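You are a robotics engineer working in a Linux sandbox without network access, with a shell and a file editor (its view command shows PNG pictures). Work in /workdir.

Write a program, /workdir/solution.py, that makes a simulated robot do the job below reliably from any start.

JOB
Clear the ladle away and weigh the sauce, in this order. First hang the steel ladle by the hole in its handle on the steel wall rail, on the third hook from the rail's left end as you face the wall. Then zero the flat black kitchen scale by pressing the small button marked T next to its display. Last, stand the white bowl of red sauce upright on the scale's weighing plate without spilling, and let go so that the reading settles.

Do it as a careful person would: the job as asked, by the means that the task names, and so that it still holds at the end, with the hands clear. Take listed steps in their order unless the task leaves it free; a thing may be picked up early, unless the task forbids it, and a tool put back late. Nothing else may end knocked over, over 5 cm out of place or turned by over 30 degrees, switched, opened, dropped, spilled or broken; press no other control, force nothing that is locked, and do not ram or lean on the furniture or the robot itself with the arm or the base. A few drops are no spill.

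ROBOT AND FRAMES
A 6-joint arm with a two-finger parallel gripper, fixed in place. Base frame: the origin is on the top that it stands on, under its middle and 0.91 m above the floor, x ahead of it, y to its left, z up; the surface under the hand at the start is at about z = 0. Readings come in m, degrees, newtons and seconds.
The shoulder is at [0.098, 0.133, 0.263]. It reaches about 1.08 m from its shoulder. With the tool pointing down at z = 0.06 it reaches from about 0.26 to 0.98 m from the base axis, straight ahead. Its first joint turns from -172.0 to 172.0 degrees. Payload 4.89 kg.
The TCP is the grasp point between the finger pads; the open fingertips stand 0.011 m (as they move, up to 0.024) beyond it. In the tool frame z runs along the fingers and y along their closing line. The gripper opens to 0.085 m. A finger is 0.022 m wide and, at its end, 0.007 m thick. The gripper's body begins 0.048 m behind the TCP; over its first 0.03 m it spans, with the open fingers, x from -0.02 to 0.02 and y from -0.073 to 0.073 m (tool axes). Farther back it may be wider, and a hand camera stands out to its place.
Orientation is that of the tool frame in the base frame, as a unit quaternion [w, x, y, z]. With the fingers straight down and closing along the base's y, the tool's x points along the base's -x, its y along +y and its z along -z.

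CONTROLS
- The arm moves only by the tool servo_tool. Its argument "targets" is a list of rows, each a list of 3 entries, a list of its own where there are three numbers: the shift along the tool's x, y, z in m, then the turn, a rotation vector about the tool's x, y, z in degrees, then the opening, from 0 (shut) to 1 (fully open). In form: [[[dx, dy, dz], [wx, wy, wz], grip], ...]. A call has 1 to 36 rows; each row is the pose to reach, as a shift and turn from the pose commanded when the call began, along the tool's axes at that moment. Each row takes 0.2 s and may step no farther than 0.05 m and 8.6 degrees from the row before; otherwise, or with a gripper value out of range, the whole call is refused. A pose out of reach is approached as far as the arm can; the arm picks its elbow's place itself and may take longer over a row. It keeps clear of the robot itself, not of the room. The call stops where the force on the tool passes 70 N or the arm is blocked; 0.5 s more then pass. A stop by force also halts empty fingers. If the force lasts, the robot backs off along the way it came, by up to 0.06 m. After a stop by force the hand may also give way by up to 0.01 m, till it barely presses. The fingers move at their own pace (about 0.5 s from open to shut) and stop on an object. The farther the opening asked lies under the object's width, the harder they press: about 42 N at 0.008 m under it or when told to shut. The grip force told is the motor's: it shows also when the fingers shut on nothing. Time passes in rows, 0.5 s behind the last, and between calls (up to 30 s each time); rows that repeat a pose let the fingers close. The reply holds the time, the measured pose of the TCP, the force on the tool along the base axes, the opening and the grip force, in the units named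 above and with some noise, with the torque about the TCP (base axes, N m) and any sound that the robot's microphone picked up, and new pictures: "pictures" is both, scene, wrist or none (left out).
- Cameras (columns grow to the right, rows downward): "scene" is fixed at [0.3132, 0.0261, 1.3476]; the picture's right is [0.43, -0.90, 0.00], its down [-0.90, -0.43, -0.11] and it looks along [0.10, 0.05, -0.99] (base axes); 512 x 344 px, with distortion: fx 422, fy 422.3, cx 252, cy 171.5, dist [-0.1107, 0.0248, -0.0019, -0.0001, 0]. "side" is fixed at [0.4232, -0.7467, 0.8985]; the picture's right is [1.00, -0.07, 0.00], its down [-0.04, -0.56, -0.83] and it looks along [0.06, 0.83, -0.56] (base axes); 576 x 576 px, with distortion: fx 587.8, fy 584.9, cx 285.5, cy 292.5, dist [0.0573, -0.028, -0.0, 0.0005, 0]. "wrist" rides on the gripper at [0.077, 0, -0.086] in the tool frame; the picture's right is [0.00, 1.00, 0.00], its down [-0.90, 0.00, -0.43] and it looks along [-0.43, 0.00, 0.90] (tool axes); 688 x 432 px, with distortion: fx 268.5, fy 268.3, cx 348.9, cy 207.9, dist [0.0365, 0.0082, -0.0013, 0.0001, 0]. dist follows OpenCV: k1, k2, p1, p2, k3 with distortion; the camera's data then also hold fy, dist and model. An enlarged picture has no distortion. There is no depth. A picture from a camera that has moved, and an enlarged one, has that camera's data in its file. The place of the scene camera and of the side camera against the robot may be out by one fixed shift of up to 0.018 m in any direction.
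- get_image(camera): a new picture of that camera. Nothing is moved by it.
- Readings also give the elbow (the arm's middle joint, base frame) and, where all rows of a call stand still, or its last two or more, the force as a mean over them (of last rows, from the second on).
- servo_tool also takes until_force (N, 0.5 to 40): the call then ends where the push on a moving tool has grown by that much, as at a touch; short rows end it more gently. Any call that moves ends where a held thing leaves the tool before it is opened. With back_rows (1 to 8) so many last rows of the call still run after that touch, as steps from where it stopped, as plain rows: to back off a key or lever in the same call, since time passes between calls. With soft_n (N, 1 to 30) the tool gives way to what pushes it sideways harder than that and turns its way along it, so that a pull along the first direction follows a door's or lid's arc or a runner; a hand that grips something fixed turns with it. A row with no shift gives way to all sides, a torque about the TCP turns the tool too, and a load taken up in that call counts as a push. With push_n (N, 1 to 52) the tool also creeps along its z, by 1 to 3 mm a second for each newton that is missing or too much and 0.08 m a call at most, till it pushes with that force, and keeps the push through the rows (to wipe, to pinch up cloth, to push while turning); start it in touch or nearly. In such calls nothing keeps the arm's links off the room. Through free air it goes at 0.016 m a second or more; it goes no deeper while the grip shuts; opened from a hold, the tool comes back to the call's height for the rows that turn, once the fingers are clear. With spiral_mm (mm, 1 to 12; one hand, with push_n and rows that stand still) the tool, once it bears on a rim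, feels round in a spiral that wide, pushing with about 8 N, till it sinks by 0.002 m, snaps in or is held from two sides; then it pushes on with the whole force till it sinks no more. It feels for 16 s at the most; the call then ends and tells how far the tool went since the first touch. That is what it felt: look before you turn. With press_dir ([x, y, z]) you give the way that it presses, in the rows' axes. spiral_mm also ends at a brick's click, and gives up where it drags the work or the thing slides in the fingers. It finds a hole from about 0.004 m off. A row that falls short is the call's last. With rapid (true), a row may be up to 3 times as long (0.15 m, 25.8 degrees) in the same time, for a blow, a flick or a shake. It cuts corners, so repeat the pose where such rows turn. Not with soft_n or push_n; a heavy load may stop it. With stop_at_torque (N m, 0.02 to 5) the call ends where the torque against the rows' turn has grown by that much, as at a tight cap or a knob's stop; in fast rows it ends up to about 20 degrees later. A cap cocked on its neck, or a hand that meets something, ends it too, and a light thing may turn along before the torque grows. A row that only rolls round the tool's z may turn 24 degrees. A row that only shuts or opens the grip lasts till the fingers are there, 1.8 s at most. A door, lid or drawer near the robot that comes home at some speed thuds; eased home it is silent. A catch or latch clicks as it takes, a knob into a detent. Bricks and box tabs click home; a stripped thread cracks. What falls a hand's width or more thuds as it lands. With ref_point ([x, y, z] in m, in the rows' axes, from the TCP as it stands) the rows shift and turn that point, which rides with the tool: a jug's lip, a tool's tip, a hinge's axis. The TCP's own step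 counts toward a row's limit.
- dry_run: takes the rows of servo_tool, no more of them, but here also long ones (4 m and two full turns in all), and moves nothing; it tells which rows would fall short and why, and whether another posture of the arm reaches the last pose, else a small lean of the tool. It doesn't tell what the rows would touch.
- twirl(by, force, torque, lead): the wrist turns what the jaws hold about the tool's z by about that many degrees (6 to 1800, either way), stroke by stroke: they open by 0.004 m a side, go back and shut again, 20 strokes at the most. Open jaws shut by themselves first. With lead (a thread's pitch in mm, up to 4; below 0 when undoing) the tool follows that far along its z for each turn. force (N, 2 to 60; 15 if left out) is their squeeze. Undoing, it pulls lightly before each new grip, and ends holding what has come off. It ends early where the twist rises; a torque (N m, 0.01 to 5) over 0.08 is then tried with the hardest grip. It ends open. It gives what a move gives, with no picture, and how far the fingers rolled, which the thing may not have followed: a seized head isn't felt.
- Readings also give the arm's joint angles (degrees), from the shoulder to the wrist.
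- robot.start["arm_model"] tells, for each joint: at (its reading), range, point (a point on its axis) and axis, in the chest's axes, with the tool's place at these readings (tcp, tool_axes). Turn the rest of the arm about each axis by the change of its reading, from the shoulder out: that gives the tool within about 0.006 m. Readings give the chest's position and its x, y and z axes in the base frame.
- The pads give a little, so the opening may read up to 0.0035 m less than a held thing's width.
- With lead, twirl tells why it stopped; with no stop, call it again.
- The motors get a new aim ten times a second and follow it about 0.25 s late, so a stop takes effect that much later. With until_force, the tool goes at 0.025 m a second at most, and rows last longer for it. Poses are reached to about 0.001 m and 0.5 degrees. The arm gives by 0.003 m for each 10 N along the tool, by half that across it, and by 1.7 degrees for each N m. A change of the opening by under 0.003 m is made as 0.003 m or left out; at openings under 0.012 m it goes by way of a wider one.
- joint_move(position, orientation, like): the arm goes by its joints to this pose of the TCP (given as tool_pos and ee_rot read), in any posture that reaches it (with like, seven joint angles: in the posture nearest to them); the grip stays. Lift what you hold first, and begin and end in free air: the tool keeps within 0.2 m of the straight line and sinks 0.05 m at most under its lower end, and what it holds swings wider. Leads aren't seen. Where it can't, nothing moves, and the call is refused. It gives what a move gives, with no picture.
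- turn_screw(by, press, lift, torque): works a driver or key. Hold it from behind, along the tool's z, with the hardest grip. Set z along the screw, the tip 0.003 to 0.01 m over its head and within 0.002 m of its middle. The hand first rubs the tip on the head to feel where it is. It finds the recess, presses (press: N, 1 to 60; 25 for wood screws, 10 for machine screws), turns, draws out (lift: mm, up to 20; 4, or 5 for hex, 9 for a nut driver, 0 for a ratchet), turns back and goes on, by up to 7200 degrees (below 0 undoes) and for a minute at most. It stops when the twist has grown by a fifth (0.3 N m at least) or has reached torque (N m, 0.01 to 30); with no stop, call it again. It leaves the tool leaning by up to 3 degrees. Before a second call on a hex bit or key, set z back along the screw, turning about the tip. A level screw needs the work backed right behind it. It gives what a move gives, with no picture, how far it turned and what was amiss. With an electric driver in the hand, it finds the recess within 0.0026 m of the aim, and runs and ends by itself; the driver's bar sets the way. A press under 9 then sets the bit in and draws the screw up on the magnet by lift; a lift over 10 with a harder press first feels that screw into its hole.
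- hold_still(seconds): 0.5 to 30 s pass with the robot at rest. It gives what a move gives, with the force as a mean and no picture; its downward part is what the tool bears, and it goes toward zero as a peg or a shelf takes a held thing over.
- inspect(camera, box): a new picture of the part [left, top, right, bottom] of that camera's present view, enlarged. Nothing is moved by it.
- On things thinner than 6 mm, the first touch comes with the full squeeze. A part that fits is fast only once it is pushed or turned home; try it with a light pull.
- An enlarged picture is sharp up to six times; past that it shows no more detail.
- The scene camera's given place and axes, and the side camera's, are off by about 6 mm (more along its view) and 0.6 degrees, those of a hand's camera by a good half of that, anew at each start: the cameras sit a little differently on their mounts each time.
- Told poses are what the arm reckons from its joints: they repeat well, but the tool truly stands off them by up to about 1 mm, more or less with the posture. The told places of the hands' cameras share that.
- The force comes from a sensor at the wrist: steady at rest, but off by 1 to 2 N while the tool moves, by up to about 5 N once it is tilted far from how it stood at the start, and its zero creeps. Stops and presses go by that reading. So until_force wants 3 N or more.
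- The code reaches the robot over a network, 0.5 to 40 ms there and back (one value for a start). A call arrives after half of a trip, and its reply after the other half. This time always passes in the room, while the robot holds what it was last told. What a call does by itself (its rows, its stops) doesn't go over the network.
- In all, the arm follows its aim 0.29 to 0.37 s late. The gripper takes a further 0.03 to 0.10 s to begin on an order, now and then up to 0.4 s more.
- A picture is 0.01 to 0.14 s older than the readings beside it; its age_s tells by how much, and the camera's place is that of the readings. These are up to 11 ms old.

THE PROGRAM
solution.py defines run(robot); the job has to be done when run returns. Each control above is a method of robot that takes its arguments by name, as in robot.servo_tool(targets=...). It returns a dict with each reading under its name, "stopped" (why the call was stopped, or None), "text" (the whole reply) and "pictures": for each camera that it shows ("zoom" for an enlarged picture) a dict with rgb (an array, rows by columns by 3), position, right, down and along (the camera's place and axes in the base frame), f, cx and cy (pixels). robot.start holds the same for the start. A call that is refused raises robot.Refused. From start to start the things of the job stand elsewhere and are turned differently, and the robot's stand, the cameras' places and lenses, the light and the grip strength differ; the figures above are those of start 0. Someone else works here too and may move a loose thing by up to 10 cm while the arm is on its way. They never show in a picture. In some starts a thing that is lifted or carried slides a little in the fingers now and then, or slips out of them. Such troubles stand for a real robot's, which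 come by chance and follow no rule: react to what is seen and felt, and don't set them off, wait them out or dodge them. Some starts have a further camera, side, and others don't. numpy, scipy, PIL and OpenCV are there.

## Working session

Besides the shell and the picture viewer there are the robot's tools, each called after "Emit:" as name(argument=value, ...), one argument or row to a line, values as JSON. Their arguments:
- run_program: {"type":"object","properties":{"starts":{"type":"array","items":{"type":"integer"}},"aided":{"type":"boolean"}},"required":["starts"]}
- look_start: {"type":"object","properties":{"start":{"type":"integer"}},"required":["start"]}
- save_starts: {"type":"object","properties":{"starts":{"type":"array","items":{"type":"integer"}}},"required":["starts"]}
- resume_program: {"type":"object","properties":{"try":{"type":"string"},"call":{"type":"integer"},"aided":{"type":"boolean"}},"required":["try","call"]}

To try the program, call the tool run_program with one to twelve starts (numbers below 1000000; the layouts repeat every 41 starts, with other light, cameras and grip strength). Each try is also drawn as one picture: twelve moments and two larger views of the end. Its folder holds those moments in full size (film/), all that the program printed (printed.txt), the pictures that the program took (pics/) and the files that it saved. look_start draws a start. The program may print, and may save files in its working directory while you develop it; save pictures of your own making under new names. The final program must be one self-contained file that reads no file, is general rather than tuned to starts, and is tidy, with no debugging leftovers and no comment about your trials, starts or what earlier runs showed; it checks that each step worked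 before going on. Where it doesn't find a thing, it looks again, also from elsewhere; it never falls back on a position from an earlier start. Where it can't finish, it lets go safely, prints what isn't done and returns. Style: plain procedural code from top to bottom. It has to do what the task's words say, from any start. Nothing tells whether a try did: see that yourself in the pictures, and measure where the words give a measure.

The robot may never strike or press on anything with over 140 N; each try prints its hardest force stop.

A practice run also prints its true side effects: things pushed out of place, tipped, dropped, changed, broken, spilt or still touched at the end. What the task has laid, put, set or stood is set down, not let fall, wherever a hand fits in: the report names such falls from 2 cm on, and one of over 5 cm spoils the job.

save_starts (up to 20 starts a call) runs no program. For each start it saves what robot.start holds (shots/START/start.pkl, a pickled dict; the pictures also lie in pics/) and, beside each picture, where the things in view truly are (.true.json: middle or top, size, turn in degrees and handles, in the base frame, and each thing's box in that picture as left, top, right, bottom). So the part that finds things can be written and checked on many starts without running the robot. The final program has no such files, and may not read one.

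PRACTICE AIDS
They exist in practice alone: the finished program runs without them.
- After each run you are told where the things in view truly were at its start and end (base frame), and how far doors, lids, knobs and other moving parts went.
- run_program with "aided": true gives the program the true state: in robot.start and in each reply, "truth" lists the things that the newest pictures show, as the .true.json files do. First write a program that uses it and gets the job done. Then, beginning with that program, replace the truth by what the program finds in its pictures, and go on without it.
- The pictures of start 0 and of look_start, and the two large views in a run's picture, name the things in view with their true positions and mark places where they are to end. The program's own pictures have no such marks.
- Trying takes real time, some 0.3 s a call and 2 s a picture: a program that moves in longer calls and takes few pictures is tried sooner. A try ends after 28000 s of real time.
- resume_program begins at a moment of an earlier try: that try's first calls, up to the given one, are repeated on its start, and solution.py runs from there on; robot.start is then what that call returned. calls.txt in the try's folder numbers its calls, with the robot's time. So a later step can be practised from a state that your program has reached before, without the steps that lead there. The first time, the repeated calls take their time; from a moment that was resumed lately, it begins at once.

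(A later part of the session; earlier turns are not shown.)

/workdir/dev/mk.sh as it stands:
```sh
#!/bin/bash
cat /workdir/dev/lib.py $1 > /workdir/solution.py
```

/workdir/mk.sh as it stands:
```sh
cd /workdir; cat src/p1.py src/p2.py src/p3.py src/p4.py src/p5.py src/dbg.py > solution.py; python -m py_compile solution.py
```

```bash
cd /workdir; sh mk.sh; wc -l src/*.py solution.py; ls runs | tail -20; cat src/p1.py src/p2.py
```

```text
    38 src/dbg.py
    15 src/e10.py
     9 src/e11.py
    34 src/e8.py
    10 src/e9.py
    61 src/p1.py
   300 src/p2.py
   284 src/p3.py
   182 src/p4.py
   604 src/p5.py
  1469 solution.py
  3006 total
025_start1
025_start12
025_start2
025_start25
025_start27
025_start33
026_start27
026_start3
026_start33
026_start4
026_start5
027_start10
027_start11
027_start13
027_start6
027_start8
028_start14
028_start15
028_start16
028_start25
"""Hang the ladle on the third hook, zero the scale, and stand the bowl of sauce on it.

Places are in metres along the room's axes: the base frame, turned so that x runs along
the wall to the right and y points into it. Angles are in degrees. Things are found by
fitting their outlines to the edges in the wrist camera's pictures.
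"""
from types import SimpleNamespace

import cv2
import numpy as np
from scipy.spatial.transform import Rotation

X, Y, Z = np.eye(3)

# The arm and its hand.
HUB = np.array([0.06, 0.0, 0.263])
UPPER_ARM, FOREARM, WRIST_OFFSET, WRIST_DROP, HAND_LENGTH = 0.425, 0.392, 0.134, 0.1, 0.242
JOINT_LOW = np.array([-170, -90, 8, -64, -165, -172])
JOINT_HIGH = np.array([170, 110, 157, 270, 165, 172])
CAMERA = np.array([0.077, 0.0, -0.086])
FULL_OPENING = 0.085
FINGERTIP = 0.0245
STRAIGHT_WRIST = 10
# Past this angle of the first joint the arm leans over backwards; it can come round only upright, by these steps.
LEANING_BACK = 110
UPRIGHT_TURN = [(158, -8, 18, 190), (150, -2, 14, 190), (100, -2, 14, 190), (70, -5, 14, 190), (25, -5, 14, 190),
                (-20, -5, 14, 190), (-60, -2, 14, 190), (-100, 0, 14, 190), (-100, 2, 18, 150)]

# What is known at present: the robot's last reply, the room, and the things found in it.
S = SimpleNamespace()


class Trouble(Exception):
    """A step that could not be done."""


# ---------------------------------------------------------------- geometry

def unit(v):
    return v / (np.linalg.norm(v, axis=-1, keepdims=True) + 1e-12)


def turn(axis, degrees):
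    """Rotation matrices about one axis, for one angle or an array of them."""
    return Rotation.from_rotvec(np.radians(degrees)[..., None] * axis).as_matrix()


def heading(degrees):
    angle = np.radians(degrees)[..., None]
    return np.cos(angle) * X + np.sin(angle) * Y


def frame(z, x_hint):
    """The tool's axes, with the fingers along z and the camera on the side of x_hint."""
    z = unit(z)
    x = unit(x_hint - z * (x_hint @ z))
    return np.column_stack([x, np.cross(z, x), z])


def flat_distance(a, b):
    return np.linalg.norm(a[..., :2] - b[..., :2], axis=-1)


# ---------------------------------------------------------------- the arm's model

def forward(q):
    """Key points of the arm and the tool's pose, for rows of six joint angles."""
    q1, q2, q3, q4, q5, q6 = np.radians(np.atleast_2d(q)).T[:, :, None]
    out = (np.cos(q1) * X + np.sin(q1) * Y) @ S.axes
    side = np.cross(Z, out)
    hub = HUB @ S.axes + 0 * out
    elbow = hub + UPPER_ARM * (np.sin(q2) * out + np.cos(q2) * Z)
    wrist = elbow + FOREARM * (np.sin(q2 + q3) * out + np.cos(q2 + q3) * Z)
    link = np.cos(q2 + q3 - q4) * out - np.sin(q2 + q3 - q4) * Z
    centre = wrist + WRIST_OFFSET * side + WRIST_DROP * link
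    z = np.cos(q5) * side - np.sin(q5) * np.cross(link, side)
    x = -np.cos(q6) * link - np.sin(q6) * np.cross(z, link)
    return SimpleNamespace(hub=hub, out=out, side=side, elbow=elbow, wrist=wrist, link=link, centre=centre,
                           p=centre + HAND_LENGTH * z, R=np.stack([x, np.cross(z, x), z], -1))


def inverse(p, R, wrist=1):
    """Joint angles for rows of tool poses, facing forward with the elbow up; NaN if there are none.

    The wrist can be bent either way, as its sign says.
    """
    R = S.axes @ R.reshape(-1, 3, 3)
    x, z = R[..., 0], R[..., 2]
    v = np.atleast_2d(p) @ S.axes.T - HAND_LENGTH * z - HUB
    radius = np.hypot(v[:, 0], v[:, 1])
    q1 = np.arctan2(v[:, 1], v[:, 0]) - np.arcsin(WRIST_OFFSET / np.maximum(radius, WRIST_OFFSET))
    out = heading(np.degrees(q1))
    side = np.cross(Z, out)
    link = np.reshape(wrist, (-1, 1)) * unit(np.cross(z, side))
    w = v - WRIST_DROP * link
    reach, height = np.sum(w * out, 1), w[:, 2]
    bend = (reach ** 2 + height ** 2 - UPPER_ARM ** 2 - FOREARM ** 2) / (2 * UPPER_ARM * FOREARM)
    q3 = np.arccos(np.clip(bend, -1, 1))
    q2 = np.arctan2(reach, height) - np.arctan2(FOREARM * np.sin(q3), UPPER_ARM + FOREARM * np.cos(q3))
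    q4 = q2 + q3 - np.arctan2(-link[:, 2], np.sum(link * out, 1))
    q5 = wrist * np.arccos(np.clip(np.sum(z * side, 1), -1, 1))
    q6 = np.arctan2(np.sum(x * np.cross(link, z), 1), -np.sum(x * link, 1))
    q = np.degrees(np.column_stack([q1, q2, q3, q4, q5, q6]))
    q[:, 3] = (q[:, 3] + 77) % 360 - 77
    singular = (radius < WRIST_OFFSET + 0.02) | (np.abs(q[:, 4]) < STRAIGHT_WRIST)
    q[singular | np.any((q < JOINT_LOW) | (q > JOINT_HIGH), 1)] = np.nan
    return q


def spheres(q, opening, load):
    """The arm as spheres: centres, radii and the part that each belongs to."""
    a = forward(q)
    w = opening / 2
    links = [('shoulder', a.hub, a.hub + 0.15 * a.side, 0.062, 4),
             ('upper arm', 0.8 * a.hub + 0.2 * a.elbow + 0.138 * a.side, a.elbow + 0.138 * a.side, 0.048, 9),
             ('elbow', a.elbow + 0.01 * a.side, a.elbow + 0.16 * a.side, 0.066, 4),
             ('forearm', a.elbow, a.wrist, 0.044, 11),
             ('wrist', a.wrist - 0.015 * a.side, a.wrist + WRIST_OFFSET * a.side, 0.048, 5),
             ('wrist', a.centre - 0.125 * a.link, a.centre + 0.01 * a.link, 0.048, 5)]
    balls = [(part, c, r) for part, start, end, r, n in links for c in np.linspace(start, end, n)]
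    hand = [('wrist', (0, 0, -0.27), 0.05), ('hand', (0.081, 0, -0.097), 0.022),
            ('hand', (0.05, 0, -0.115), 0.015), ('hand', (-0.043, 0, -0.11), 0.028)]
    hand += [('hand', (0, 0, z), 0.043) for z in np.linspace(-0.24, -0.09, 6)]
    for s in (-1, 1):
        hand += [('finger', (0, s * (w + 0.004), 0.012), 0.013), ('finger', (0, s * (w + 0.008), -0.012), 0.014),
                 ('hand', (0, s * (0.8 * w + 0.022), -0.038), 0.018), ('hand', (0, s * (0.4 * w + 0.036), -0.066), 0.022)]
    hand += [('load', c, r) for c, r in load]
    balls += [(part, a.p + a.R @ np.array(c), r) for part, c, r in hand]
    parts, centres, radii = zip(*balls)
    return np.stack(centres, 1), np.array(radii), np.array(parts)


def keep_out():
    """Upright boxes with rounded corners (low corner, high corner, rounding) that the arm avoids.

    The furniture is placed by the wall and the rail. Until the rail is found, the furniture is
    taken to leave the arm little more than the room that it needs to face the wall.
    """
    left, x = (0.41, 0.4 if joints()[0] > LEANING_BACK else 0.35) if S.hook is None else (S.hook[0],) * 2
    y, far = S.wall, 3.0
    boxes = {'counter': ((-far, -far, -far), (far, far, 0), 0),
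             'wall': ((-far, y, -far), (far, far, far), 0),
             'cupboard': ((x + 0.05, y - 0.335, 0.6), (far, far, far), 0),
             'knobs': ((x + 0.38, y - 0.375, 0.68), (far, far, 0.76), 0),
             'rail': ((x - 0.26, y - 0.078, 0.51), (far, far, 0.585), 0),
             'shelf': ((-far, y - 0.24, 0.78), (left - 0.3, far, 0.84), 0),
             'jars': ((-far, y - 0.23, 0.8), (left - 0.56, far, 0.98), 0),
             'bracket': ((-far, y - 0.07, 0.66), (left - 0.38, far, 0.8), 0),
             'bottles': ((-far, y - 0.14, 0), (left - 0.2, far, 0.27), 0),
             'tap': ((-far, y - 0.32, 0), (left - 0.66, far, 0.42), 0),
             'blender': ((x + 0.4, y - 0.142, 0), (x + 0.46, y - 0.142, 0.39), 0.09),
             'mixer': ((x + 0.61, y - 0.48, 0), (far, far, 0.36), 0)}
    boxes.update(S.loose)
    return boxes


def box_distance(points, low, high, rounding):
    d = np.maximum(np.array(low) - points, points - np.array(high))
    flat = np.hypot(*np.maximum(d[..., :2], 0).T).T + np.minimum(d[..., :2].max(-1), 0) - rounding
    return np.hypot(np.maximum(flat, 0), np.maximum(d[..., 2], 0)) + np.minimum(np.maximum(flat, d[..., 2]), 0)


def stand_distance(points):
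    """Distance to the robot's plate, column and camera pole."""
    points = points @ S.axes.T
    return np.min([box_distance(points, (-0.125, -0.215, 0), (0.152, 0.13, 0.1), 0),
                   box_distance(points, (HUB[0], 0, 0), (HUB[0], 0, 0.33), 0.072),
                   box_distance(points, (-0.087, -0.16, 0), (-0.087, -0.16, 0.92), 0.055),
                   box_distance(points, (-0.087, -0.23, 0.81), (-0.06, -0.16, 0.93), 0.05)], 0)


def distances(q, touch=(), opening=None, load=None):
    """How far each of the arm's spheres is from each thing and from the arm; fingers and load may meet those in touch."""
    q = np.atleast_2d(q)
    opening = S.reply['width'] if opening is None else opening
    centres, radii, parts = spheres(np.nan_to_num(q), opening, S.load if load is None else load)
    outer = np.isin(parts, ('wrist', 'hand', 'finger', 'load'))
    gaps = [np.where(parts != 'shoulder', stand_distance(centres) - radii + 0.03 * ~outer, 1)]
    for name, box in keep_out().items():
        exempt = np.isin(parts, ('finger', 'load', 'hand' if name in ('ladle', 'bowl') else '')) & (name in touch)
        exempt |= (parts != 'load') & (name == 'over the bowl')
        exempt |= np.isin(parts, ('shoulder', 'upper arm')) & (name == 'bottles')
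        gaps.append(np.where(exempt, 1, box_distance(centres, *box) - radii))
    for these, those in ((outer, np.isin(parts, ('shoulder', 'upper arm'))),
                         (np.isin(parts, ('hand', 'finger', 'load')), np.isin(parts, ('elbow', 'forearm')))):
        between = np.linalg.norm(centres[:, these, None] - centres[:, None, those], axis=-1)
        gaps.append((between - radii[those]).min(2) - radii[these] + 0.01)
    return np.where(np.isnan(q[:, :1]), -1.0, np.hstack(gaps))


def clearance(q, touch=(), opening=None, load=None):
    return distances(q, touch, opening, load).min(1)


def choose(points, turns, shifts, costs, enough, touch=(), opening=None, load=None, wrists=(1,)):
    """Ways to hold the tool at rows of poses, the best first, each with its clearance and joint angles.

    The arm also needs room with the tool moved by each of the shifts. More than `enough` counts for nothing.
    """
    ways = []
    for k, wrist in enumerate(wrists):
        room = np.min([clearance(inverse(points + shift, turns, wrist), touch, opening, load) for shift in shifts], 0)
        merit = np.minimum(room, enough) - costs - 0.003 * k
        ways += [SimpleNamespace(row=row, p=points[row], R=turns[row], wrist=wrist, room=room[row], merit=merit[row])
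                 for row in np.argsort(-merit)[:6]]
    return sorted(ways, key=lambda way: -way.merit)


def line(p0, R0, p1, R1, step):
    """The tool's poses along a straight move, after the first one."""
    spin = Rotation.from_matrix(R0.T @ R1).as_rotvec()
    n = int(max(np.linalg.norm(p1 - p0) / step, np.linalg.norm(spin) / min(0.12, 5 * step))) + 1
    share = np.arange(1, n + 1)[:, None] / n
    return p0 + share * (p1 - p0), R0 @ Rotation.from_rotvec(share * spin).as_matrix()


def legs(a, b):
    """Joint waypoints from a to b; where the wrist passes through its straight posture, it alone moves."""
    if a[4] * b[4] > 0:
        return [a, b]
    middle, bend = a + (b - a) * a[4] / (a[4] - b[4]), np.sign(a[4]) * 15 * np.eye(6)[4]
    return [a, middle + bend, middle - bend, b]


def plan(start, goal, margin):
    """Joint waypoints from start to goal that keep this far from the room, or None."""
    at_ends = np.minimum(distances([start, goal]), margin) - 0.003

    def free(a, b):
        stops = legs(a, b)
        q = np.vstack([np.linspace(c, d, int(np.abs(d - c).max() / 2.5) + 2) for c, d in zip(stops, stops[1:])])
        ramps = at_ends + 0.001 * np.abs(q[:, None] - np.array([start, goal]))[..., :5].max(2, keepdims=True)
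        arm = forward(q)
        over_the_base = np.sum((arm.centre - arm.hub) * arm.out, 1) * np.sign(LEANING_BACK - start[0]) < 0.06
        return not over_the_base.any() and np.all(distances(q) >= np.minimum(ramps.min(1), margin))

    def branch(tree, i):
        return [] if i is None else branch(tree, tree[i][1]) + [tree[i][0]]

    def nearest(tree, q):
        return int(np.argmin([np.sum((node - q) ** 2) for node, _ in tree]))

    path = [start, goal] if free(start, goal) else None
    trees = [[(start, None)], [(goal, None)]]
    for k in range(0 if path else 1500):
        grown, other = trees[k % 2], trees[1 - k % 2]
        aim = start + S.random.random() * (goal - start) + S.random.normal(size=6) * min(15 + k / 8, 70)
        i = nearest(grown, aim)
        step = np.clip(aim, JOINT_LOW, JOINT_HIGH) - grown[i][0]
        new = grown[i][0] + step * min(1, 25 / (np.abs(step).max() + 1e-9))
        if abs(new[4]) > STRAIGHT_WRIST and free(grown[i][0], new):
            grown.append((new, i))
            j = nearest(other, new)
            if free(new, other[j][0]):
                path = branch(grown, len(grown) - 1) + branch(other, j)[::-1]
                path = path[::-1] if k % 2 else path
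                break
    if path is None:
        return None
    short, i = [], 0
    while i < len(path) - 1:
        j = next(j for j in range(len(path) - 1, i, -1) if j == i + 1 or free(path[i], path[j]))
        short, i = short + legs(path[i], path[j])[1:], j
    return short


# ---------------------------------------------------------------- moving

def pose():
    w, x, y, z = S.reply['ee_rot']
    return np.array(S.reply['tool_pos']) @ S.axes, S.axes.T @ Rotation.from_quat([x, y, z, w]).as_matrix()


def joints():
    return np.delete(np.array(S.reply['joint angles'], float), 2)


def follow(points, turns, feel=None):
    """Lead the tool through these poses, ending early at a touch of `feel` newtons. True if it got there."""
    for k in range(0, len(points), 35):
        p, R = pose()
        shifts = (points[k:k + 35] - p) @ R
        spins = Rotation.from_matrix(R.T @ turns[k:k + 35]).as_rotvec(degrees=True)
        rows = [[shift.tolist(), spin.tolist(), S.grip] for shift, spin in zip(shifts, spins)]
        options = {'targets': rows, 'until_force': feel} if feel else {'targets': rows + rows[-1:]}
        S.reply = S.robot.servo_tool(**options)
        if S.reply['stopped'] or np.linalg.norm(pose()[0] - points[k:k + 35][-1]) > 0.006:
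            return False
    return True


def straight(p, R=None, step=0.03, feel=None):
    p0, R0 = pose()
    return follow(*line(p0, R0, p, R0 if R is None else R, step), feel)


def back_off(distance):
    p, R = pose()
    return straight(p - distance * R[:, 2], step=0.015)


def set_grip(opening):
    """Set the fingers to an opening in metres, and give the opening that they come to."""
    S.grip = opening / FULL_OPENING
    S.reply = S.robot.servo_tool(targets=[[[0, 0, 0], [0, 0, 0], S.grip]] * 3)
    return S.reply['width']


def rest(seconds=0.5):
    """Stand still, and give the upward force on the tool."""
    S.reply = S.robot.hold_still(seconds=seconds)
    return S.reply['force'][2]


def glide(goal):
    """Follow a line of joint angles with the tool. True if it got there."""
    q = np.linspace(joints(), goal, 400)
    arm = forward(q)
    turned = Rotation.from_matrix(arm.R[:-1].transpose(0, 2, 1) @ arm.R[1:]).magnitude()
    steps = np.maximum(np.linalg.norm(np.diff(arm.p, axis=0), axis=1) / 0.035, turned / 0.115)
    way = np.cumsum(np.maximum(steps, np.abs(q[1] - q[0]).max() / 9))
    rows = np.minimum(np.searchsorted(way, np.linspace(0, way[-1], int(way[-1]) + 2)[1:]) + 1, 399)
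    return follow(arm.p[rows], arm.R[rows])


def swing(goal):
    """Move by the joints, which takes the wrist through its straight posture. True if it got there."""
    arm = forward(goal)
    x, y, z, w = Rotation.from_matrix(S.axes @ arm.R[0]).as_quat().tolist()
    try:
        S.reply = S.robot.joint_move(position=(S.axes @ arm.p[0]).tolist(), orientation=[w, x, y, z],
                                     like=np.insert(goal, 2, 0).tolist())
    except S.robot.Refused:
        return False
    return not S.reply['stopped']


def go_to(goal):
    """Go to these joint angles through free air, with less and less margin until there is a way. True if it got there."""
    for margin in (0.025, 0.015, 0.008, 0.008):
        path = plan(joints(), goal, margin)
        if path is not None:
            return all(glide(q) if q[4] * joints()[4] > 0 else swing(q) for q in path)
    return False


def travel(p, R, wrist=1):
    """Go to a pose through free air. True if the tool got there."""
    goal = inverse(p, R, wrist)[0]
    return clearance(goal)[0] > -0.003 and go_to(goal) and np.linalg.norm(pose()[0] - p) < 0.01


def face_forward():
    """Bring an arm that leans over backwards round, between its column and the camera pole."""
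    steps = [np.array([*angles, 90, joints()[5]]) for angles in UPRIGHT_TURN]
    if joints()[0] > LEANING_BACK and go_to(steps[0]):
        for q in steps[1:]:
            if joints()[0] > LEANING_BACK:
                glide(q)
            elif clearance(np.linspace(joints(), q, 20)).min() > 0.005:
                swing(q)
```

```bash
cd /workdir; cat src/p5.py; cat src/dbg.py
```

```text
# ---------------------------------------------------------------- looking around

# Camera places over the counter and the spots that they face, from the foot of the third hook.
OVERVIEWS = [((0.1, -0.55, 0.5), (0.1, -0.27)), ((0.04, -0.27, 0.36), (0.02, -0.17)), ((0.3, -0.5, 0.42), (0.33, -0.33)),
             ((0.22, -0.3, 0.42), (0.2, -0.12)), ((0.02, -0.45, 0.4), (-0.05, -0.4)), ((0.0, -0.33, 0.45), (-0.15, -0.15))]


def find_wall():
    """Turn the room's axes to the wall."""
    view = view_of(S.robot.start['pictures']['wrist'])
    for spin in (-90, -90, 90, 90, 0):
        direction, S.wall, clearness = wall_in(view)
        if clearness > 15.5:
            S.axes = turn(Z, direction - 90)
            return
        p, R = pose()
        straight(p, R @ turn(Z, spin * np.sign(joints()[5] or 1) / 2))
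        view = picture()
    raise Trouble('the wall behind the counter was not found')


def find_hook():
    """Face the rail, learn how the camera sits on the hand, and count the hooks."""
    face_forward()
    set_grip(FULL_OPENING)
    for x, back in ((0.34, 0.27), (0.28, 0.27), (0.42, 0.3), (0.34, 0.33), (0.22, 0.3)):
        if not travel(np.array([x, S.wall - back, 0.485]), frame(Y + 0.08 * Z, Z)):
            continue
        if not S.camera_shift.any():
            shift, match = camera_shift_in(picture(hide_hand=False))
            S.camera_shift = shift * (match > 0.4)
        S.hook = third_hook_in(picture())
        if S.hook is not None:
            S.wall = S.hook[1] + 0.061
            return
    raise Trouble('the third hook was not found')


def counter_corners():
    return (0.08, S.wall - COUNTER_DEPTH), (S.hook[0] + 0.65, S.wall)


def note_bowl(view):
    """Keep the bowl's place if the picture shows it, and do not take its white for steel."""
    foot, match = bowl_in(view, *counter_corners())
    if match > 0.4:
        S.bowl = foot
        S.loose['bowl'] = foot, foot + RIM_HEIGHT * Z, RIM_RADIUS
        S.loose['over the bowl'] = foot, foot + Z, RIM_RADIUS
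        rim = np.int32(project(view, circle(RIM_RADIUS + 0.004, 24, foot + RIM_HEIGHT * Z)[0]))
        view.steel, view.dull = [cv2.fillConvexPoly(image, rim, 0) for image in (view.steel, view.dull)]
    return match > 0.4


def note_scale(place, match):
    """Keep the scale's place if it fits well."""
    if match > 0.42:
        S.scale = place
        body = rectangle(*SCALE_BODY, 2)[0] @ turn(Z, place[2]).T + np.append(place[:2], SCALE_TOP)
        S.loose['scale'] = body.min(0) - Z, body.max(0), 0.005
    return match > 0.42


def overview(number):
    """A picture of the counter from one of the places above it, or from the next one that can be reached."""
    set_grip(FULL_OPENING)
    for k in range(number, number + len(OVERVIEWS)):
        camera, spot = [S.hook * (1, 1, 0) + np.append(point, 0)[:3] for point in OVERVIEWS[k % len(OVERVIEWS)]]
        R = frame(spot - camera, Y) @ turn(Y, 13.0)
        p = camera - R @ CAMERA
        if clearance(inverse(p, R))[0] > 0.01 and travel(p, R):
            view = counter_picture()
            note_scale(*scale_in(view, *counter_corners()))
            note_bowl(view)
            return view
    raise Trouble('the arm cannot get over the counter')


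def survey():
    """Find the scale and the bowl, and give a first place for the ladle if it shows."""
    best = None, 0.4
    for number in range(2 * len(OVERVIEWS)):
        best = max(best, ladle_in(overview(number), *counter_corners()), key=lambda fit: fit[1])
        if S.scale is not None and S.bowl is not None:
            return best[0]
    raise Trouble('the scale or the bowl was not found')


def look_at(spot, side, distance=0.16):
    """A close picture of a spot, with the camera towards the heading `side` of the hand if there is room; else None."""
    set_grip(FULL_OPENING)
    choices = [(spin, tilt, towards) for spin in range(-180, 180, 30) for tilt, towards in
               [(0, 0)] + [(tilt, towards) for tilt in (15, 30) for towards in range(0, 360, 60)]]
    turns = np.array([turn(heading(towards), tilt) @ frame(-Z, heading(side + spin)) for spin, tilt, towards in choices])
    points = spot - turns @ (-0.02, 0, distance) + S.random.normal(0, 0.008, 3)
    for way in choose(points, turns, [0], np.abs(choices) @ (0.00005, 0.0002, 0), 0.025):
        if way.room > 0.005 and travel(way.p, way.R):
            return counter_picture()
    return None


# ---------------------------------------------------------------- handling the ladle

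LADLE_OPENING = 0.04
# The ladle as spheres in its own axes.
LADLE_BALLS = [((-0.05, 0, -0.002), 0.015), ((-0.02, 0, 0.004), 0.01), ((0.02, 0, -0.004), 0.01),
               ((0.05, 0, -0.01), 0.01), ((0.08, 0, -0.013), 0.01), ((0.118, 0, 0.013), 0.031)]
# Places for the curl, from the hook: before its tip, over its bend, and just past resting on it.
BEFORE_HOOK, OVER_HOOK, ON_HOOK = np.array([(0, -0.045, 0.027), (0, 0, 0.027), (0, 0, 0.003)])


def find_ladle(expected):
    """The ladle's place on the counter, once a close look has confirmed it; None if it is nowhere to be seen."""
    for number in range(2 * len(OVERVIEWS)):
        for _ in range(0 if expected is None else 3):
            p, R = lying(expected)
            view = look_at(p[0] + 0.06 * R[0, :, 0], expected[2] + 180, 0.17)
            if view is None:
                break
            note_bowl(view)
            place, match = ladle_in(view, p[0] - 0.25, p[0] + 0.25, expected)
            dlog('ladle', place, match)
            if match < 0.35:
                break
            if flat_distance(place, expected) < 0.03 and abs((place[2] - expected[2] + 180) % 360 - 180) < 20:
                return place
            expected = place
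        place, match = ladle_in(overview(number), *counter_corners())
        dlog('ladle far', place, match)
        expected = place if match > 0.35 else None
    return None


def on_its_side(roll):
    return 25 < abs(roll) < 135


def lowest_fingertip(R, opening):
    """How far the fingers reach below the tool's point, for rows of its axes."""
    return np.abs(R[..., 2, :]) @ (0.011, opening / 2 + 0.007, FINGERTIP - 0.0135 * (opening / FULL_OPENING) ** 2)


def handle_grips(places, slants):
    """Tool poses that take the handle, for rows of the ladle's places and of the hand's slants.

    A slant is the hand's tilt towards the curl, its lean across the handle, its spin, which is 0
    with the camera on the curl's side and else 180, and its shift along the handle.
    """
    tilt, lean, spin, shift = np.atleast_2d(slants).T
    origins, axes = lying(places)
    p = origins + (axes @ np.column_stack([shift, 0 * shift, np.interp(shift, *STRIP[12:, :2].T)])[..., None])[..., 0]
    R = turn(Z, np.atleast_2d(places)[:, 2]) @ turn(X, lean) @ turn(Y, -tilt) @ turn(Z, spin) @ frame(-Z, -X)
    height = np.maximum(lowest_fingertip(R, 0.003), lowest_fingertip(R, LADLE_OPENING)) + 0.0025
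    return p + R[..., 2] * ((height - p[:, 2]) / R[:, 2, 2])[:, None], R


def ladle_ways(points, turns, costs):
    """The ways to take or leave the ladle with the tool at rows of poses."""
    shifts = [-back * turns[..., 2] for back in (0, 0.03, 0.07)]
    return choose(points, turns, shifts, costs, 0.016, ('counter',), LADLE_OPENING, [], (1, -1))


def best_grip(place, *choices):
    """The best way to take the handle, given the choices for each part of the slant; the first are the most wanted."""
    slants = np.stack(np.meshgrid(*choices), -1).reshape(-1, 4)
    return ladle_ways(*handle_grips(place, slants), np.abs(slants - slants[0]) @ (0.0001, 0.0005, 0.000005, 0.2))[0]


def note_hold(p, R):
    """Keep the ladle's origin and axes in the tool's axes."""
    S.hold = p, R
    S.load = [(p + R @ centre, radius) for centre, radius in LADLE_BALLS]


def under_the_hand():
    """Where the ladle should lie if it has dropped straight out of the hand."""
    p, R = pose()
    x, y, _ = R @ S.hold[1][:, 0]
    return np.array([p[0], min(p[1], S.wall - 0.12), np.degrees(np.arctan2(y, x)), 0])


def holding():
    """Whether there is still something between the fingers."""
    rest()
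    if S.reply['width'] < 0.0015:
        S.load = []
    return bool(S.load)


def release(opening, back):
    set_grip(opening)
    S.load = []
    back_off(back)


def take_ladle(place, way):
    """Grip the handle in this way. True if the fingers have it, by its edges or by its faces."""
    p, R = way.p, way.R
    set_grip(LADLE_OPENING)
    if not travel(p - 0.06 * R[:, 2], R, way.wrist):
        return False
    straight(p, R, 0.01, feel=4)
    if np.linalg.norm(pose()[0] - p) < 0.004:
        width = set_grip(0)
        faces = 0.0015 < width < 0.008
        if faces or 0.011 < width < 0.021:
            roll = np.copysign(90, place[3]) if faces else 180 * round(place[3] / 180)
            origin, axes = lying(np.append(place[:3], roll))
            note_hold((origin[0] - p) @ R, R.T @ axes[0])
            return True
    release(LADLE_OPENING, 0.07)
    return False


def rake_ladle(place):
    """Draw a ladle that lies against the wall into the open, with the shut fingertips behind its handle."""
    origin, axes = lying(place)
    handle = origin + np.insert(STRIP[14:18, :2], 1, 0, 1) @ axes[0].T
    spot, lean, tilt, spin = np.stack(np.meshgrid(range(4), (40, 50), (0, 20, -20), (0, 180)), -1).reshape(-1, 4).T
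    turns = turn(X, lean) @ turn(Y, tilt) @ turn(Z, spin) @ frame(-Z, X)
    reach = np.abs(turns) @ (0.011, 0.007, FINGERTIP)
    points = np.column_stack([handle[spot, 0] - FINGERTIP * turns[:, 0, 2],
                              np.minimum(handle[spot, 1] + 0.035, S.wall - 0.002) - reach[:, 1], reach[:, 2] + 0.003])
    costs = 0.4 * np.maximum(handle[spot, 1] - S.wall + 0.02, 0) + 0.0001 * np.abs(tilt) + 0.004 * S.random.random(4)[spot]
    above, out = 0.05 * Z, -0.07 * Y
    way = choose(points, turns, [0, above, out, above + out], costs, 0.01, ('counter', 'wall'), 0.0, wrists=(1, -1))[0]
    dlog('rake', way.room, way.wrist, spot[way.row], lean[way.row], tilt[way.row], S.wall - handle[:, 1])
    set_grip(0)
    if way.room > 0 and travel(way.p + above + out / 2, way.R, way.wrist):
        straight(way.p + above, way.R, 0.01, feel=5)
        straight(way.p, way.R, 0.01, feel=5)
        straight(pose()[0] + out, step=0.01, feel=12)
        back_off(0.06)


def free_spots(near):
    """Rows of x, y and heading for the ladle, the nearest first, that are in the open and easy to grip."""
    grid = np.mgrid[-0.1:0.26:0.04, -0.42:-0.1:0.04, 0:360:30].reshape(3, -1).T + (S.hook[0], S.hook[1], 0)
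    spots = np.vstack([near[:3], grid])
    p, R = lying(np.insert(spots, 3, 0, 1))
    balls = p[:, None] + np.array([centre for centre, _ in LADLE_BALLS]) @ R.transpose(0, 2, 1)
    gaps = [box_distance(balls * (1, 1, 0), *box) for name, box in keep_out().items() if name != 'counter']
    gaps += [stand_distance(balls), balls[..., 1] - (S.wall - COUNTER_DEPTH) - 0.02]
    spots = spots[np.min(gaps, (0, 2)) > 0.065]
    p, R = handle_grips(np.insert(spots, 3, 45, 1), (20, 0, 0, 0))
    spots = spots[np.minimum(*[clearance(inverse(p + up * Z, R), ('counter',), LADLE_OPENING, []) for up in (0, 0.07)]) > 0.015]
    return spots[np.argsort(flat_distance(spots, near) + 0.001 * np.abs((spots[:, 2] - near[2] + 180) % 360 - 180))]


def lay_ladle_down(near, rolls):
    """Lay the held ladle on a free spot with one of these rolls. Gives the place where it should come to lie."""
    places = np.array([np.append(spot, roll) for spot in free_spots(near)[:60] for roll in rolls]).reshape(-1, 4)
    origins, axes = lying(places)
    turns = axes @ S.hold[1].T
    points = origins - turns @ S.hold[0] - 0.002 * Z
    points[:, 2] = np.maximum(points[:, 2], lowest_fingertip(turns, LADLE_OPENING) + 0.001)
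    for way in ladle_ways(points, turns, 0.0001 * np.arange(len(points))):
        p, R = pose()
        if way.room < 0.003:
            continue
        if np.linalg.norm(p - way.p) < 0.04 and np.trace(R.T @ way.R) > 2.2 and way.wrist * joints()[4] > 0:
            arrived = straight(way.p + 0.005 * Z, way.R, 0.01)
        else:
            arrived = straight(p + max(0.08 - p[2], 0) * Z, step=0.015) and travel(way.p + 0.05 * Z, way.R, way.wrist)
        if not holding():
            return under_the_hand()
        if arrived:
            straight(way.p, way.R, 0.01, feel=4)
            release(LADLE_OPENING, 0.07)
            return np.append(places[way.row, :3], np.copysign(55, places[way.row, 3]))
    raise Trouble('there is no room to lay the ladle down')


def see_curl(view, side):
    """The grip as the picture shows it, or None."""
    grip, match = curl_in(view, side)
    dlog('curl', grip, match, pose()[0] + pose()[1] @ grip[:3] - S.hook)
    if match < 0.36:
        return None
    p, R = held(grip, side)
    note_hold(p[0], R[0])
    return grip


def hanging_way(side, wrists):
    """The best way to hold the ladle about upright with its curl at the hook."""
    leans = np.array([0, -4, 4, -8, 8, -12, 12])
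    turns = turn(X, leans) @ np.column_stack([-Z, -side * Y, -side * X]) @ S.hold[1].T
    points = S.hook - turns @ (S.hold[0] + S.hold[1] @ CURL)
    shifts = BEFORE_HOOK - 0.03 * Y, BEFORE_HOOK, OVER_HOOK, ON_HOOK
    way = choose(points, turns, shifts, 0.0004 * np.abs(leans), 0.012, ('rail',), LADLE_OPENING, wrists=wrists)[0]
    dlog('hang room', way.room, way.wrist, leans[way.row])
    return way


def curl_from_hook():
    p, R = pose()
    return p + R @ (S.hold[0] + S.hold[1] @ CURL) - S.hook


def bring_to_hook(side):
    """Carry the curl over the hook's tip and lower it onto the bend. True once it rests there."""
    way = hanging_way(side, (1, -1))
    if way.room < 0 or not travel(way.p + BEFORE_HOOK - 0.03 * Y, way.R, way.wrist):
        return False
    aim = BEFORE_HOOK
    for _ in range(12):
        if aim is BEFORE_HOOK:
            way = hanging_way(side, (way.wrist,))
            if way.room < -0.003:
                break
            straight(way.p + aim, way.R, 0.01, feel=6)
        else:
            straight(pose()[0] + aim - curl_from_hook(), step=0.005, feel=6)
        if not holding():
            return False
        view = picture()
        hook, match = hook_near(view, S.hook)
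        dlog('hook', hook - S.hook, match)
        if aim is BEFORE_HOOK and match > 0.15 and np.linalg.norm(hook - S.hook) < 0.008:
            S.hook = hook
        seen = see_curl(view, side) is not None
        off = curl_from_hook()
        over_bend = np.abs(off[:2]).max() < 0.0045 and off[2] > -0.006
        if aim is ON_HOOK and over_bend and (off[2] < 0.008 or not seen):
            return True
        if not seen:
            aim = BEFORE_HOOK
        elif aim is BEFORE_HOOK:
            aim = OVER_HOOK if np.linalg.norm(off - BEFORE_HOOK) < 0.008 else BEFORE_HOOK
        else:
            aim = ON_HOOK if over_bend else OVER_HOOK if aim is ON_HOOK or off[1] > -0.008 else BEFORE_HOOK
    straight(pose()[0] + max(OVER_HOOK[2] - curl_from_hook()[2], 0) * Z, step=0.005, feel=4)
    straight(pose()[0] - 0.08 * Y, step=0.01, feel=4)
    return False


def ladle_hangs():
    """Look at the hook from a little way off."""
    S.loose['ladle'] = S.hook - (0.05, 0.035, 0.21), S.hook + (0.05, 0.035, 0), 0
    set_grip(FULL_OPENING)
    for offset in ((0, -0.2, -0.08), (-0.04, -0.17, -0.1), (0.04, -0.22, -0.1)):
        way = choose(S.hook + [offset], frame(Y, Z)[None], [0], 0, 0.02, wrists=np.sign(joints()[4]) * np.array([1, -1]))[0]
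        if way.room > 0 and travel(way.p, way.R, way.wrist):
            rest(1.5)
            _, match = hanging_match(picture(), S.hook)
            dlog('hangs', _, match)
            if match > 0.33:
                return True
    del S.loose['ladle']
    return False


def hang_ladle(expected):
    """Turn the ladle onto its side, since only a grip on the handle's faces can hang it, and hang it."""
    for _ in range(14):
        place = expected = find_ladle(expected)
        if place is None and ladle_hangs():
            return
        if place is None:
            raise Trouble('the ladle was not found')
        way = best_grip(place, (20, 12, 28, 5), 0, 0, 0)
        ready = on_its_side(place[3]) and way.room > 0.004
        if not ready:
            way = best_grip(place, (0, 15, -15, 30, -30), (0, 7, -7, 13, -13, 18, -18), (0, 180), (0, -0.02, 0.04))
        dlog('grip room', ready, way.room, way.wrist, way.row)
        if way.room < 0.002 and place[1] > S.wall - 0.08:
            rake_ladle(place)
            continue
        if way.room < -0.006:
            raise Trouble('there is no room to grip the ladle')
        if not take_ladle(place, way):
            continue
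        side = 1 if place[3] > 0 else -1
        if S.reply['width'] > 0.008:
            expected = lay_ladle_down(place, (30, -30) if abs(place[3]) < 90 else (140, -140))
            continue
        if ready and straight(pose()[0] + 0.05 * Z, step=0.01) and see_curl(picture(), side) is not None:
            if straight(pose()[0] + 0.05 * Z, step=0.015) and bring_to_hook(side):
                release(0.034, 0.07)
                if ladle_hangs():
                    return
        expected = lay_ladle_down(place, (80 * side,)) if holding() else under_the_hand()
    raise Trouble('the ladle could not be hung')


# ---------------------------------------------------------------- the scale and the bowl

BOWL_OPENING = 0.034
# How high the bowl's foot is carried over the counter, and near the scale.
LOW_CARRY, HIGH_CARRY = 0.015, 0.032
RIM_GRIP = np.array([RIM_RADIUS - 0.003, 0, RIM_HEIGHT - 0.002])


def find_scale():
    """Confirm the scale's place from close by."""
    for number in range(len(OVERVIEWS)):
        view = look_at(np.append(S.scale[:2], SCALE_TOP) - 0.04 * heading(S.scale[2] + 90), S.scale[2] + 90, 0.19)
        if view is not None:
            note_bowl(view)
            if note_scale(*fit_scale(view, S.scale)):
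                return
        overview(number)
    raise Trouble('the scale was not found')


def pressing_way():
    """The best way to stand the shut fingers on the T button: upright, or else tilted onto an edge of their tips."""
    tilts = np.array([(0, 0)] + [np.multiply(tilt, way) for tilt in (10, 20, 30) for way in ((1, 0), (-1, 0), (0, 1), (0, -1))])
    spins, tilts = np.repeat(np.arange(-180, 180, 30), len(tilts)), np.tile(tilts, (12, 1))
    turns = turn(Z, S.scale[2] + spins) @ frame(-Z, Y) @ turn(X, tilts[:, 0]) @ turn(Y, tilts[:, 1])
    edges = np.column_stack([-0.01 * np.sign(tilts[:, 1]), 0.006 * np.sign(tilts[:, 0]), np.full(len(tilts), FINGERTIP)])
    button = np.append(S.scale[:2], SCALE_TOP) + turn(Z, S.scale[2]) @ BUTTON
    costs = 0.0003 * np.abs(tilts).sum(1) + 0.00001 * np.abs(spins)
    return choose(button - np.einsum('nij,nj->ni', turns, edges), turns, [0, 0.05 * Z], costs, 0.018,
                  ('scale', 'counter'), 0.0, wrists=(1, -1))[0]


def zero_scale():
    """Press the T button with the shut fingers until it clicks."""
    for _ in range(5):
        find_scale()
        way = pressing_way()
        p, R = way.p, way.R
        dlog('press room', way.room, way.wrist, way.row % 13)
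        set_grip(0)
        if way.room < 0 or not travel(p + 0.05 * Z, R, way.wrist):
            continue
        place, match = fit_scale(counter_picture(), S.scale)
        dlog('scale again', place - S.scale, match)
        if match < 0.3 or flat_distance(place, S.scale) > 0.004:
            continue
        straight(p + 0.015 * Z, R, 0.015, feel=5)
        straight(p - 0.008 * Z, R, 0.003, feel=8)
        clicked = 'click' in S.reply['text'] and abs(pose()[0][2] - p[2]) < 0.006
        dlog('press', pose()[0] - p, clicked)
        straight(p + 0.05 * Z, R, 0.015)
        if clicked:
            return
    raise Trouble('the T button did not click')


def find_bowl():
    """Confirm the bowl's place from close by."""
    for number in range(2 * len(OVERVIEWS)):
        before = S.bowl
        view = look_at(S.bowl + RIM_HEIGHT * Z, 90)
        if view is None or not note_bowl(view):
            overview(number)
        elif flat_distance(S.bowl, before) < 0.04:
            return view
    raise Trouble('the bowl was not found')


def bowl_routes(shapes, side, count):
    """Tool poses that carry the bowl by its rim to the weighing plate, for rows of route shapes.

    A shape is the heading of the grip from the bowl's middle, its change by the end, its swing
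    halfway, and the detour towards the counter's front. The camera is on `side` of the grip.
    """
    start, change, sway, detour = np.atleast_2d(shapes).T[..., None]
    share = np.linspace(0, 1, count)
    bulge = 4 * share * (1 - share)
    feet = np.linspace(S.bowl, np.append(S.scale[:2], 0), count) * (1, 1, 0) - (detour * bulge)[..., None] * Y
    feet[..., 1] = np.maximum(feet[..., 1], min(S.bowl[1], S.scale[1], S.wall - COUNTER_DEPTH + 0.05))
    feet[..., 2] = np.interp(box_distance(feet, *S.loose['scale']), (0.07, 0.11), (HIGH_CARRY, LOW_CARRY))
    spins = turn(Z, np.ravel(start + change * share + sway * bulge)).reshape(-1, count, 3, 3)
    return feet + spins @ RIM_GRIP, spins @ frame(-Z - 0.306 * X, side * Y)


def best_bowl_route():
    """The poses of the route that keeps the arm clearest of the room with the least turning."""
    def merit(shapes, side):
        p, R = bowl_routes(shapes, side, 11)
        ends, turns = p[:, ::10] * (1, 1, 0) + np.outer(RIM_GRIP[2] + np.array([S.bowl[2], SCALE_TOP]), Z), R[:, ::10]
        q = inverse(np.hstack([p, ends, ends - 0.08 * turns[..., 2]]).reshape(-1, 3), np.hstack([R, turns, turns]))
        room = clearance(q, ('counter', 'scale', 'bowl'), BOWL_OPENING).reshape(len(p), -1).min(1)
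        q = np.nan_to_num(q).reshape(len(p), -1, 6)
        room[np.abs(np.diff(q[:, :11], axis=1)).max((1, 2)) > 40] = -1
        return np.minimum(room, 0.03) - np.abs(shapes) @ (0, 2e-5, 4e-5, 0.04) - 1e-5 * np.abs(q[:, 0] - joints()).max(1)

    fits = []
    for side, detour in ((1, 0), (-1, 0), (1, 0.12), (-1, 0.12)):
        shapes = np.mgrid[0:360:15, -40:41:40, 0:1, 0:1].reshape(4, -1).T + (S.random.uniform(0, 15), 0, 0, detour)
        guess = shapes[merit(shapes, side).argmax()]
        fits.append((*climb(lambda rows: merit(rows, side), guess, (15, 25, 15, 0.03), 5, 60), side))
    shape, best, side = max(fits, key=lambda fit: fit[1])
    dlog('route', shape, best, side)
    if best < -0.003:
        raise Trouble('there is no room to carry the bowl to the scale')
    way = flat_distance(S.bowl, S.scale) + 2 * abs(shape[3]) + 0.003 * (abs(shape[1]) + 4 * abs(shape[2]))
    return [poses[0] for poses in bowl_routes(shape, side, int(way / 0.015) + 3)]


def held_bowl(view, foot):
    """The place of the held bowl's foot in the tool's axes: as it was, unless the picture shows that it has slid."""
    p, R = pose()
    place, _ = climb(lambda feet: bowl_match(view, feet, 3), p + R @ foot, [0.005] * 3, 4)
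    place, match = climb(lambda feet: bowl_match(view, feet, 1.5), place, [0.002] * 3, 4)
    dlog('held bowl', (place - p) @ R - foot, match, bowl_match(view, (p + R @ foot)[None], 1.5))
    return (place - p) @ R if match > 0.25 and np.linalg.norm((place - p) @ R - foot) > 0.013 else foot


def scale_has_moved(view):
    """Whether the edges that show beside the held bowl no longer fit the scale's place."""
    places = S.scale + np.mgrid[-0.12:0.12:0.004, -0.12:0.12:0.004, 0:1].reshape(3, -1).T
    here, elsewhere = fit_scale(view, S.scale), fit_scale(view, places[scale_match(view, places, 3).argmax()])
    place, match = elsewhere if elsewhere[1] > here[1] + 0.04 else here
    dlog('scale under bowl', place - S.scale, match)
    return match < 0.08 or flat_distance(place, S.scale) > 0.012


def take_bowl(p, R):
    """Pinch the rim with the tool at this pose, if the bowl is still in its place. True if the fingers have it."""
    set_grip(BOWL_OPENING)
    if not travel(p - 0.07 * R[:, 2], R):
        return False
    foot, match = fit_bowl(counter_picture(), S.bowl, S.bowl[2])
    dlog('bowl again', foot - S.bowl, match)
    if match < 0.33 or flat_distance(foot, S.bowl) > 0.006:
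        return False
    straight(p, R, 0.01, feel=5)
    if np.linalg.norm(pose()[0] - p) < 0.004 and 0.004 < set_grip(0) < 0.02:
        S.load = [((S.bowl + 0.04 * Z - p) @ R, RIM_RADIUS)]
        return True
    release(BOWL_OPENING, 0.09)
    return False


def set_bowl_down():
    """Lower the bowl until it stands, and ease the grip."""
    p, _ = pose()
    straight(p * (1, 1, 0) + (RIM_HEIGHT - 0.008) * Z, step=0.004, feel=4)
    set_grip(S.reply['width'] + 0.003)


def carry_bowl():
    """Take the bowl by its rim and stand it on the weighing plate, or put it back if the scale has gone."""
    points, turns = best_bowl_route()
    p, R = np.append(points[0, :2], S.bowl[2] + RIM_GRIP[2]), turns[0]
    if not take_bowl(p, R):
        return
    foot = (S.bowl - p) @ R
    arrived = straight(points[0], R, 0.005) and follow(points, turns)
    if holding():
        view = counter_picture()
        foot = held_bowl(view, foot)
        if arrived and not scale_has_moved(view):
            straight(np.append(S.scale[:2], HIGH_CARRY) - pose()[1] @ foot, step=0.005)
        else:
            reached = np.linalg.norm(points - pose()[0], axis=1).argmin()
            follow(points[reached::-1], turns[reached::-1])
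    p, R = pose()
    S.bowl = (p + R @ foot) * (1, 1, 0)
    if holding():
        set_bowl_down()
    release(BOWL_OPENING, 0.09)
    S.loose['bowl'] = S.bowl, S.bowl + (SCALE_TOP + RIM_HEIGHT) * Z, RIM_RADIUS


def weigh_bowl():
    for _ in range(8):
        if scale_has_moved(find_bowl()):
            find_scale()
        dlog('bowl', S.bowl, S.scale)
        if flat_distance(S.bowl, S.scale) < 0.02:
            return
        carry_bowl()
    raise Trouble('the bowl could not be stood on the scale')


# ---------------------------------------------------------------- the job

def let_go_safely():
    """Set down whatever is held, and lift the hand clear."""
    if S.load and holding():
        p, R = pose()
        straight(np.append(p[:2], lowest_fingertip(R, LADLE_OPENING) + 0.002), step=0.01, feel=4)
        release(LADLE_OPENING, 0.06)
    p, R = pose()
    if p[2] < 0.15:
        straight(p + 0.08 * Z, feel=5)


def run(robot):
    S.robot, S.reply, S.random = robot, robot.start, np.random.default_rng(0)
    S.axes, S.camera_shift, S.grip = np.eye(3), np.zeros(3), 1.0
    S.hook = S.bowl = S.scale = S.wood = None
    S.load, S.loose = [], {}
    undone = ['hanging the ladle', 'zeroing the scale', 'weighing the bowl']
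    try:
        find_wall()
        find_hook()
        hang_ladle(survey())
        undone.pop(0)
        zero_scale()
        undone.pop(0)
        weigh_bowl()
        print('Done: the ladle hangs on the third hook, the scale was zeroed, and the bowl stands on it.')
    except (Trouble, robot.Refused) as trouble:
        print(f'Not done: {", ".join(undone)} ({trouble}).')
        let_go_safely()


# ======== development wrapper ========
import pickle as _pk, time as _tm
_run = run
_DROPS = []
import builtins as _b
_log = open('log.txt', 'w', buffering=1)
def dlog(*a): _b.print(*a, file=_log)
def print(*a): _b.print(*a); dlog(*a)
class _Spy:
    def __init__(s, r): s.r = r; s.start = r.start; s.Refused = r.Refused; s.n = 0
    def __getattr__(s, name):
        def f(**k):
            if name == 'hold_still' and _DROPS and len(S.load) > 1 and pose()[0][2] > 0.4:
                _DROPS[0] -= 1
                if _DROPS[0] <= 0:
                    _DROPS.pop(0); dlog('FORCED DROP')
                    s.r.servo_tool(targets=[[[0, 0, 0], [0, 0, 0], 0.45]] * 2); s.r.servo_tool(targets=[[[0, 0, -0.14], [0, 0, 0], 0.45]] * 3, rapid=True); s.r.servo_tool(targets=[[[0, 0, 0], [0, 0, 0], 0]] * 3)
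            try: out = getattr(s.r, name)(**k)
            except s.r.Refused as e:
                dlog('  REFUSED', name, e); raise
            if name in ('get_image', 'inspect'):
                s.n += 1
                import inspect as _i
                who = '>'.join(fr.function for fr in _i.stack()[1:5][::-1] if fr.function not in ('run', 'picture','<module>','_run_code','<listcomp>'))
                pic = list(out['pictures'].values())[0]
                d = dict(pic); d['rgb'] = cv2.imencode('.png', pic['rgb'])[1]
                _pk.dump(dict(pic=d, r={a: b for a, b in S.reply.items() if a != 'pictures'}, truth=out.get('truth'), who=who,
                              S={a: b for a, b in vars(S).items() if a not in ('robot', 'reply', 'random')}), open('v%02d.pkl' % s.n, 'wb'))
                dlog('  pic', s.n, who)
            else:
                dlog('  %s t=%.0f' % (name[:5], out['time']), np.round(np.array(out['tool_pos']) @ getattr(S,'axes',np.eye(3)), 3), np.round(out['joint angles']).astype(int), 'w', out['width'], 'F', out['force'], (out['stopped'] or '')[:110], [l for l in out['text'].split('\n') if l.startswith('heard')] or '')
            return out
        return f
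def run(robot):
    np.set_printoptions(precision=4, suppress=True, linewidth=200)
    _run(_Spy(robot))
```

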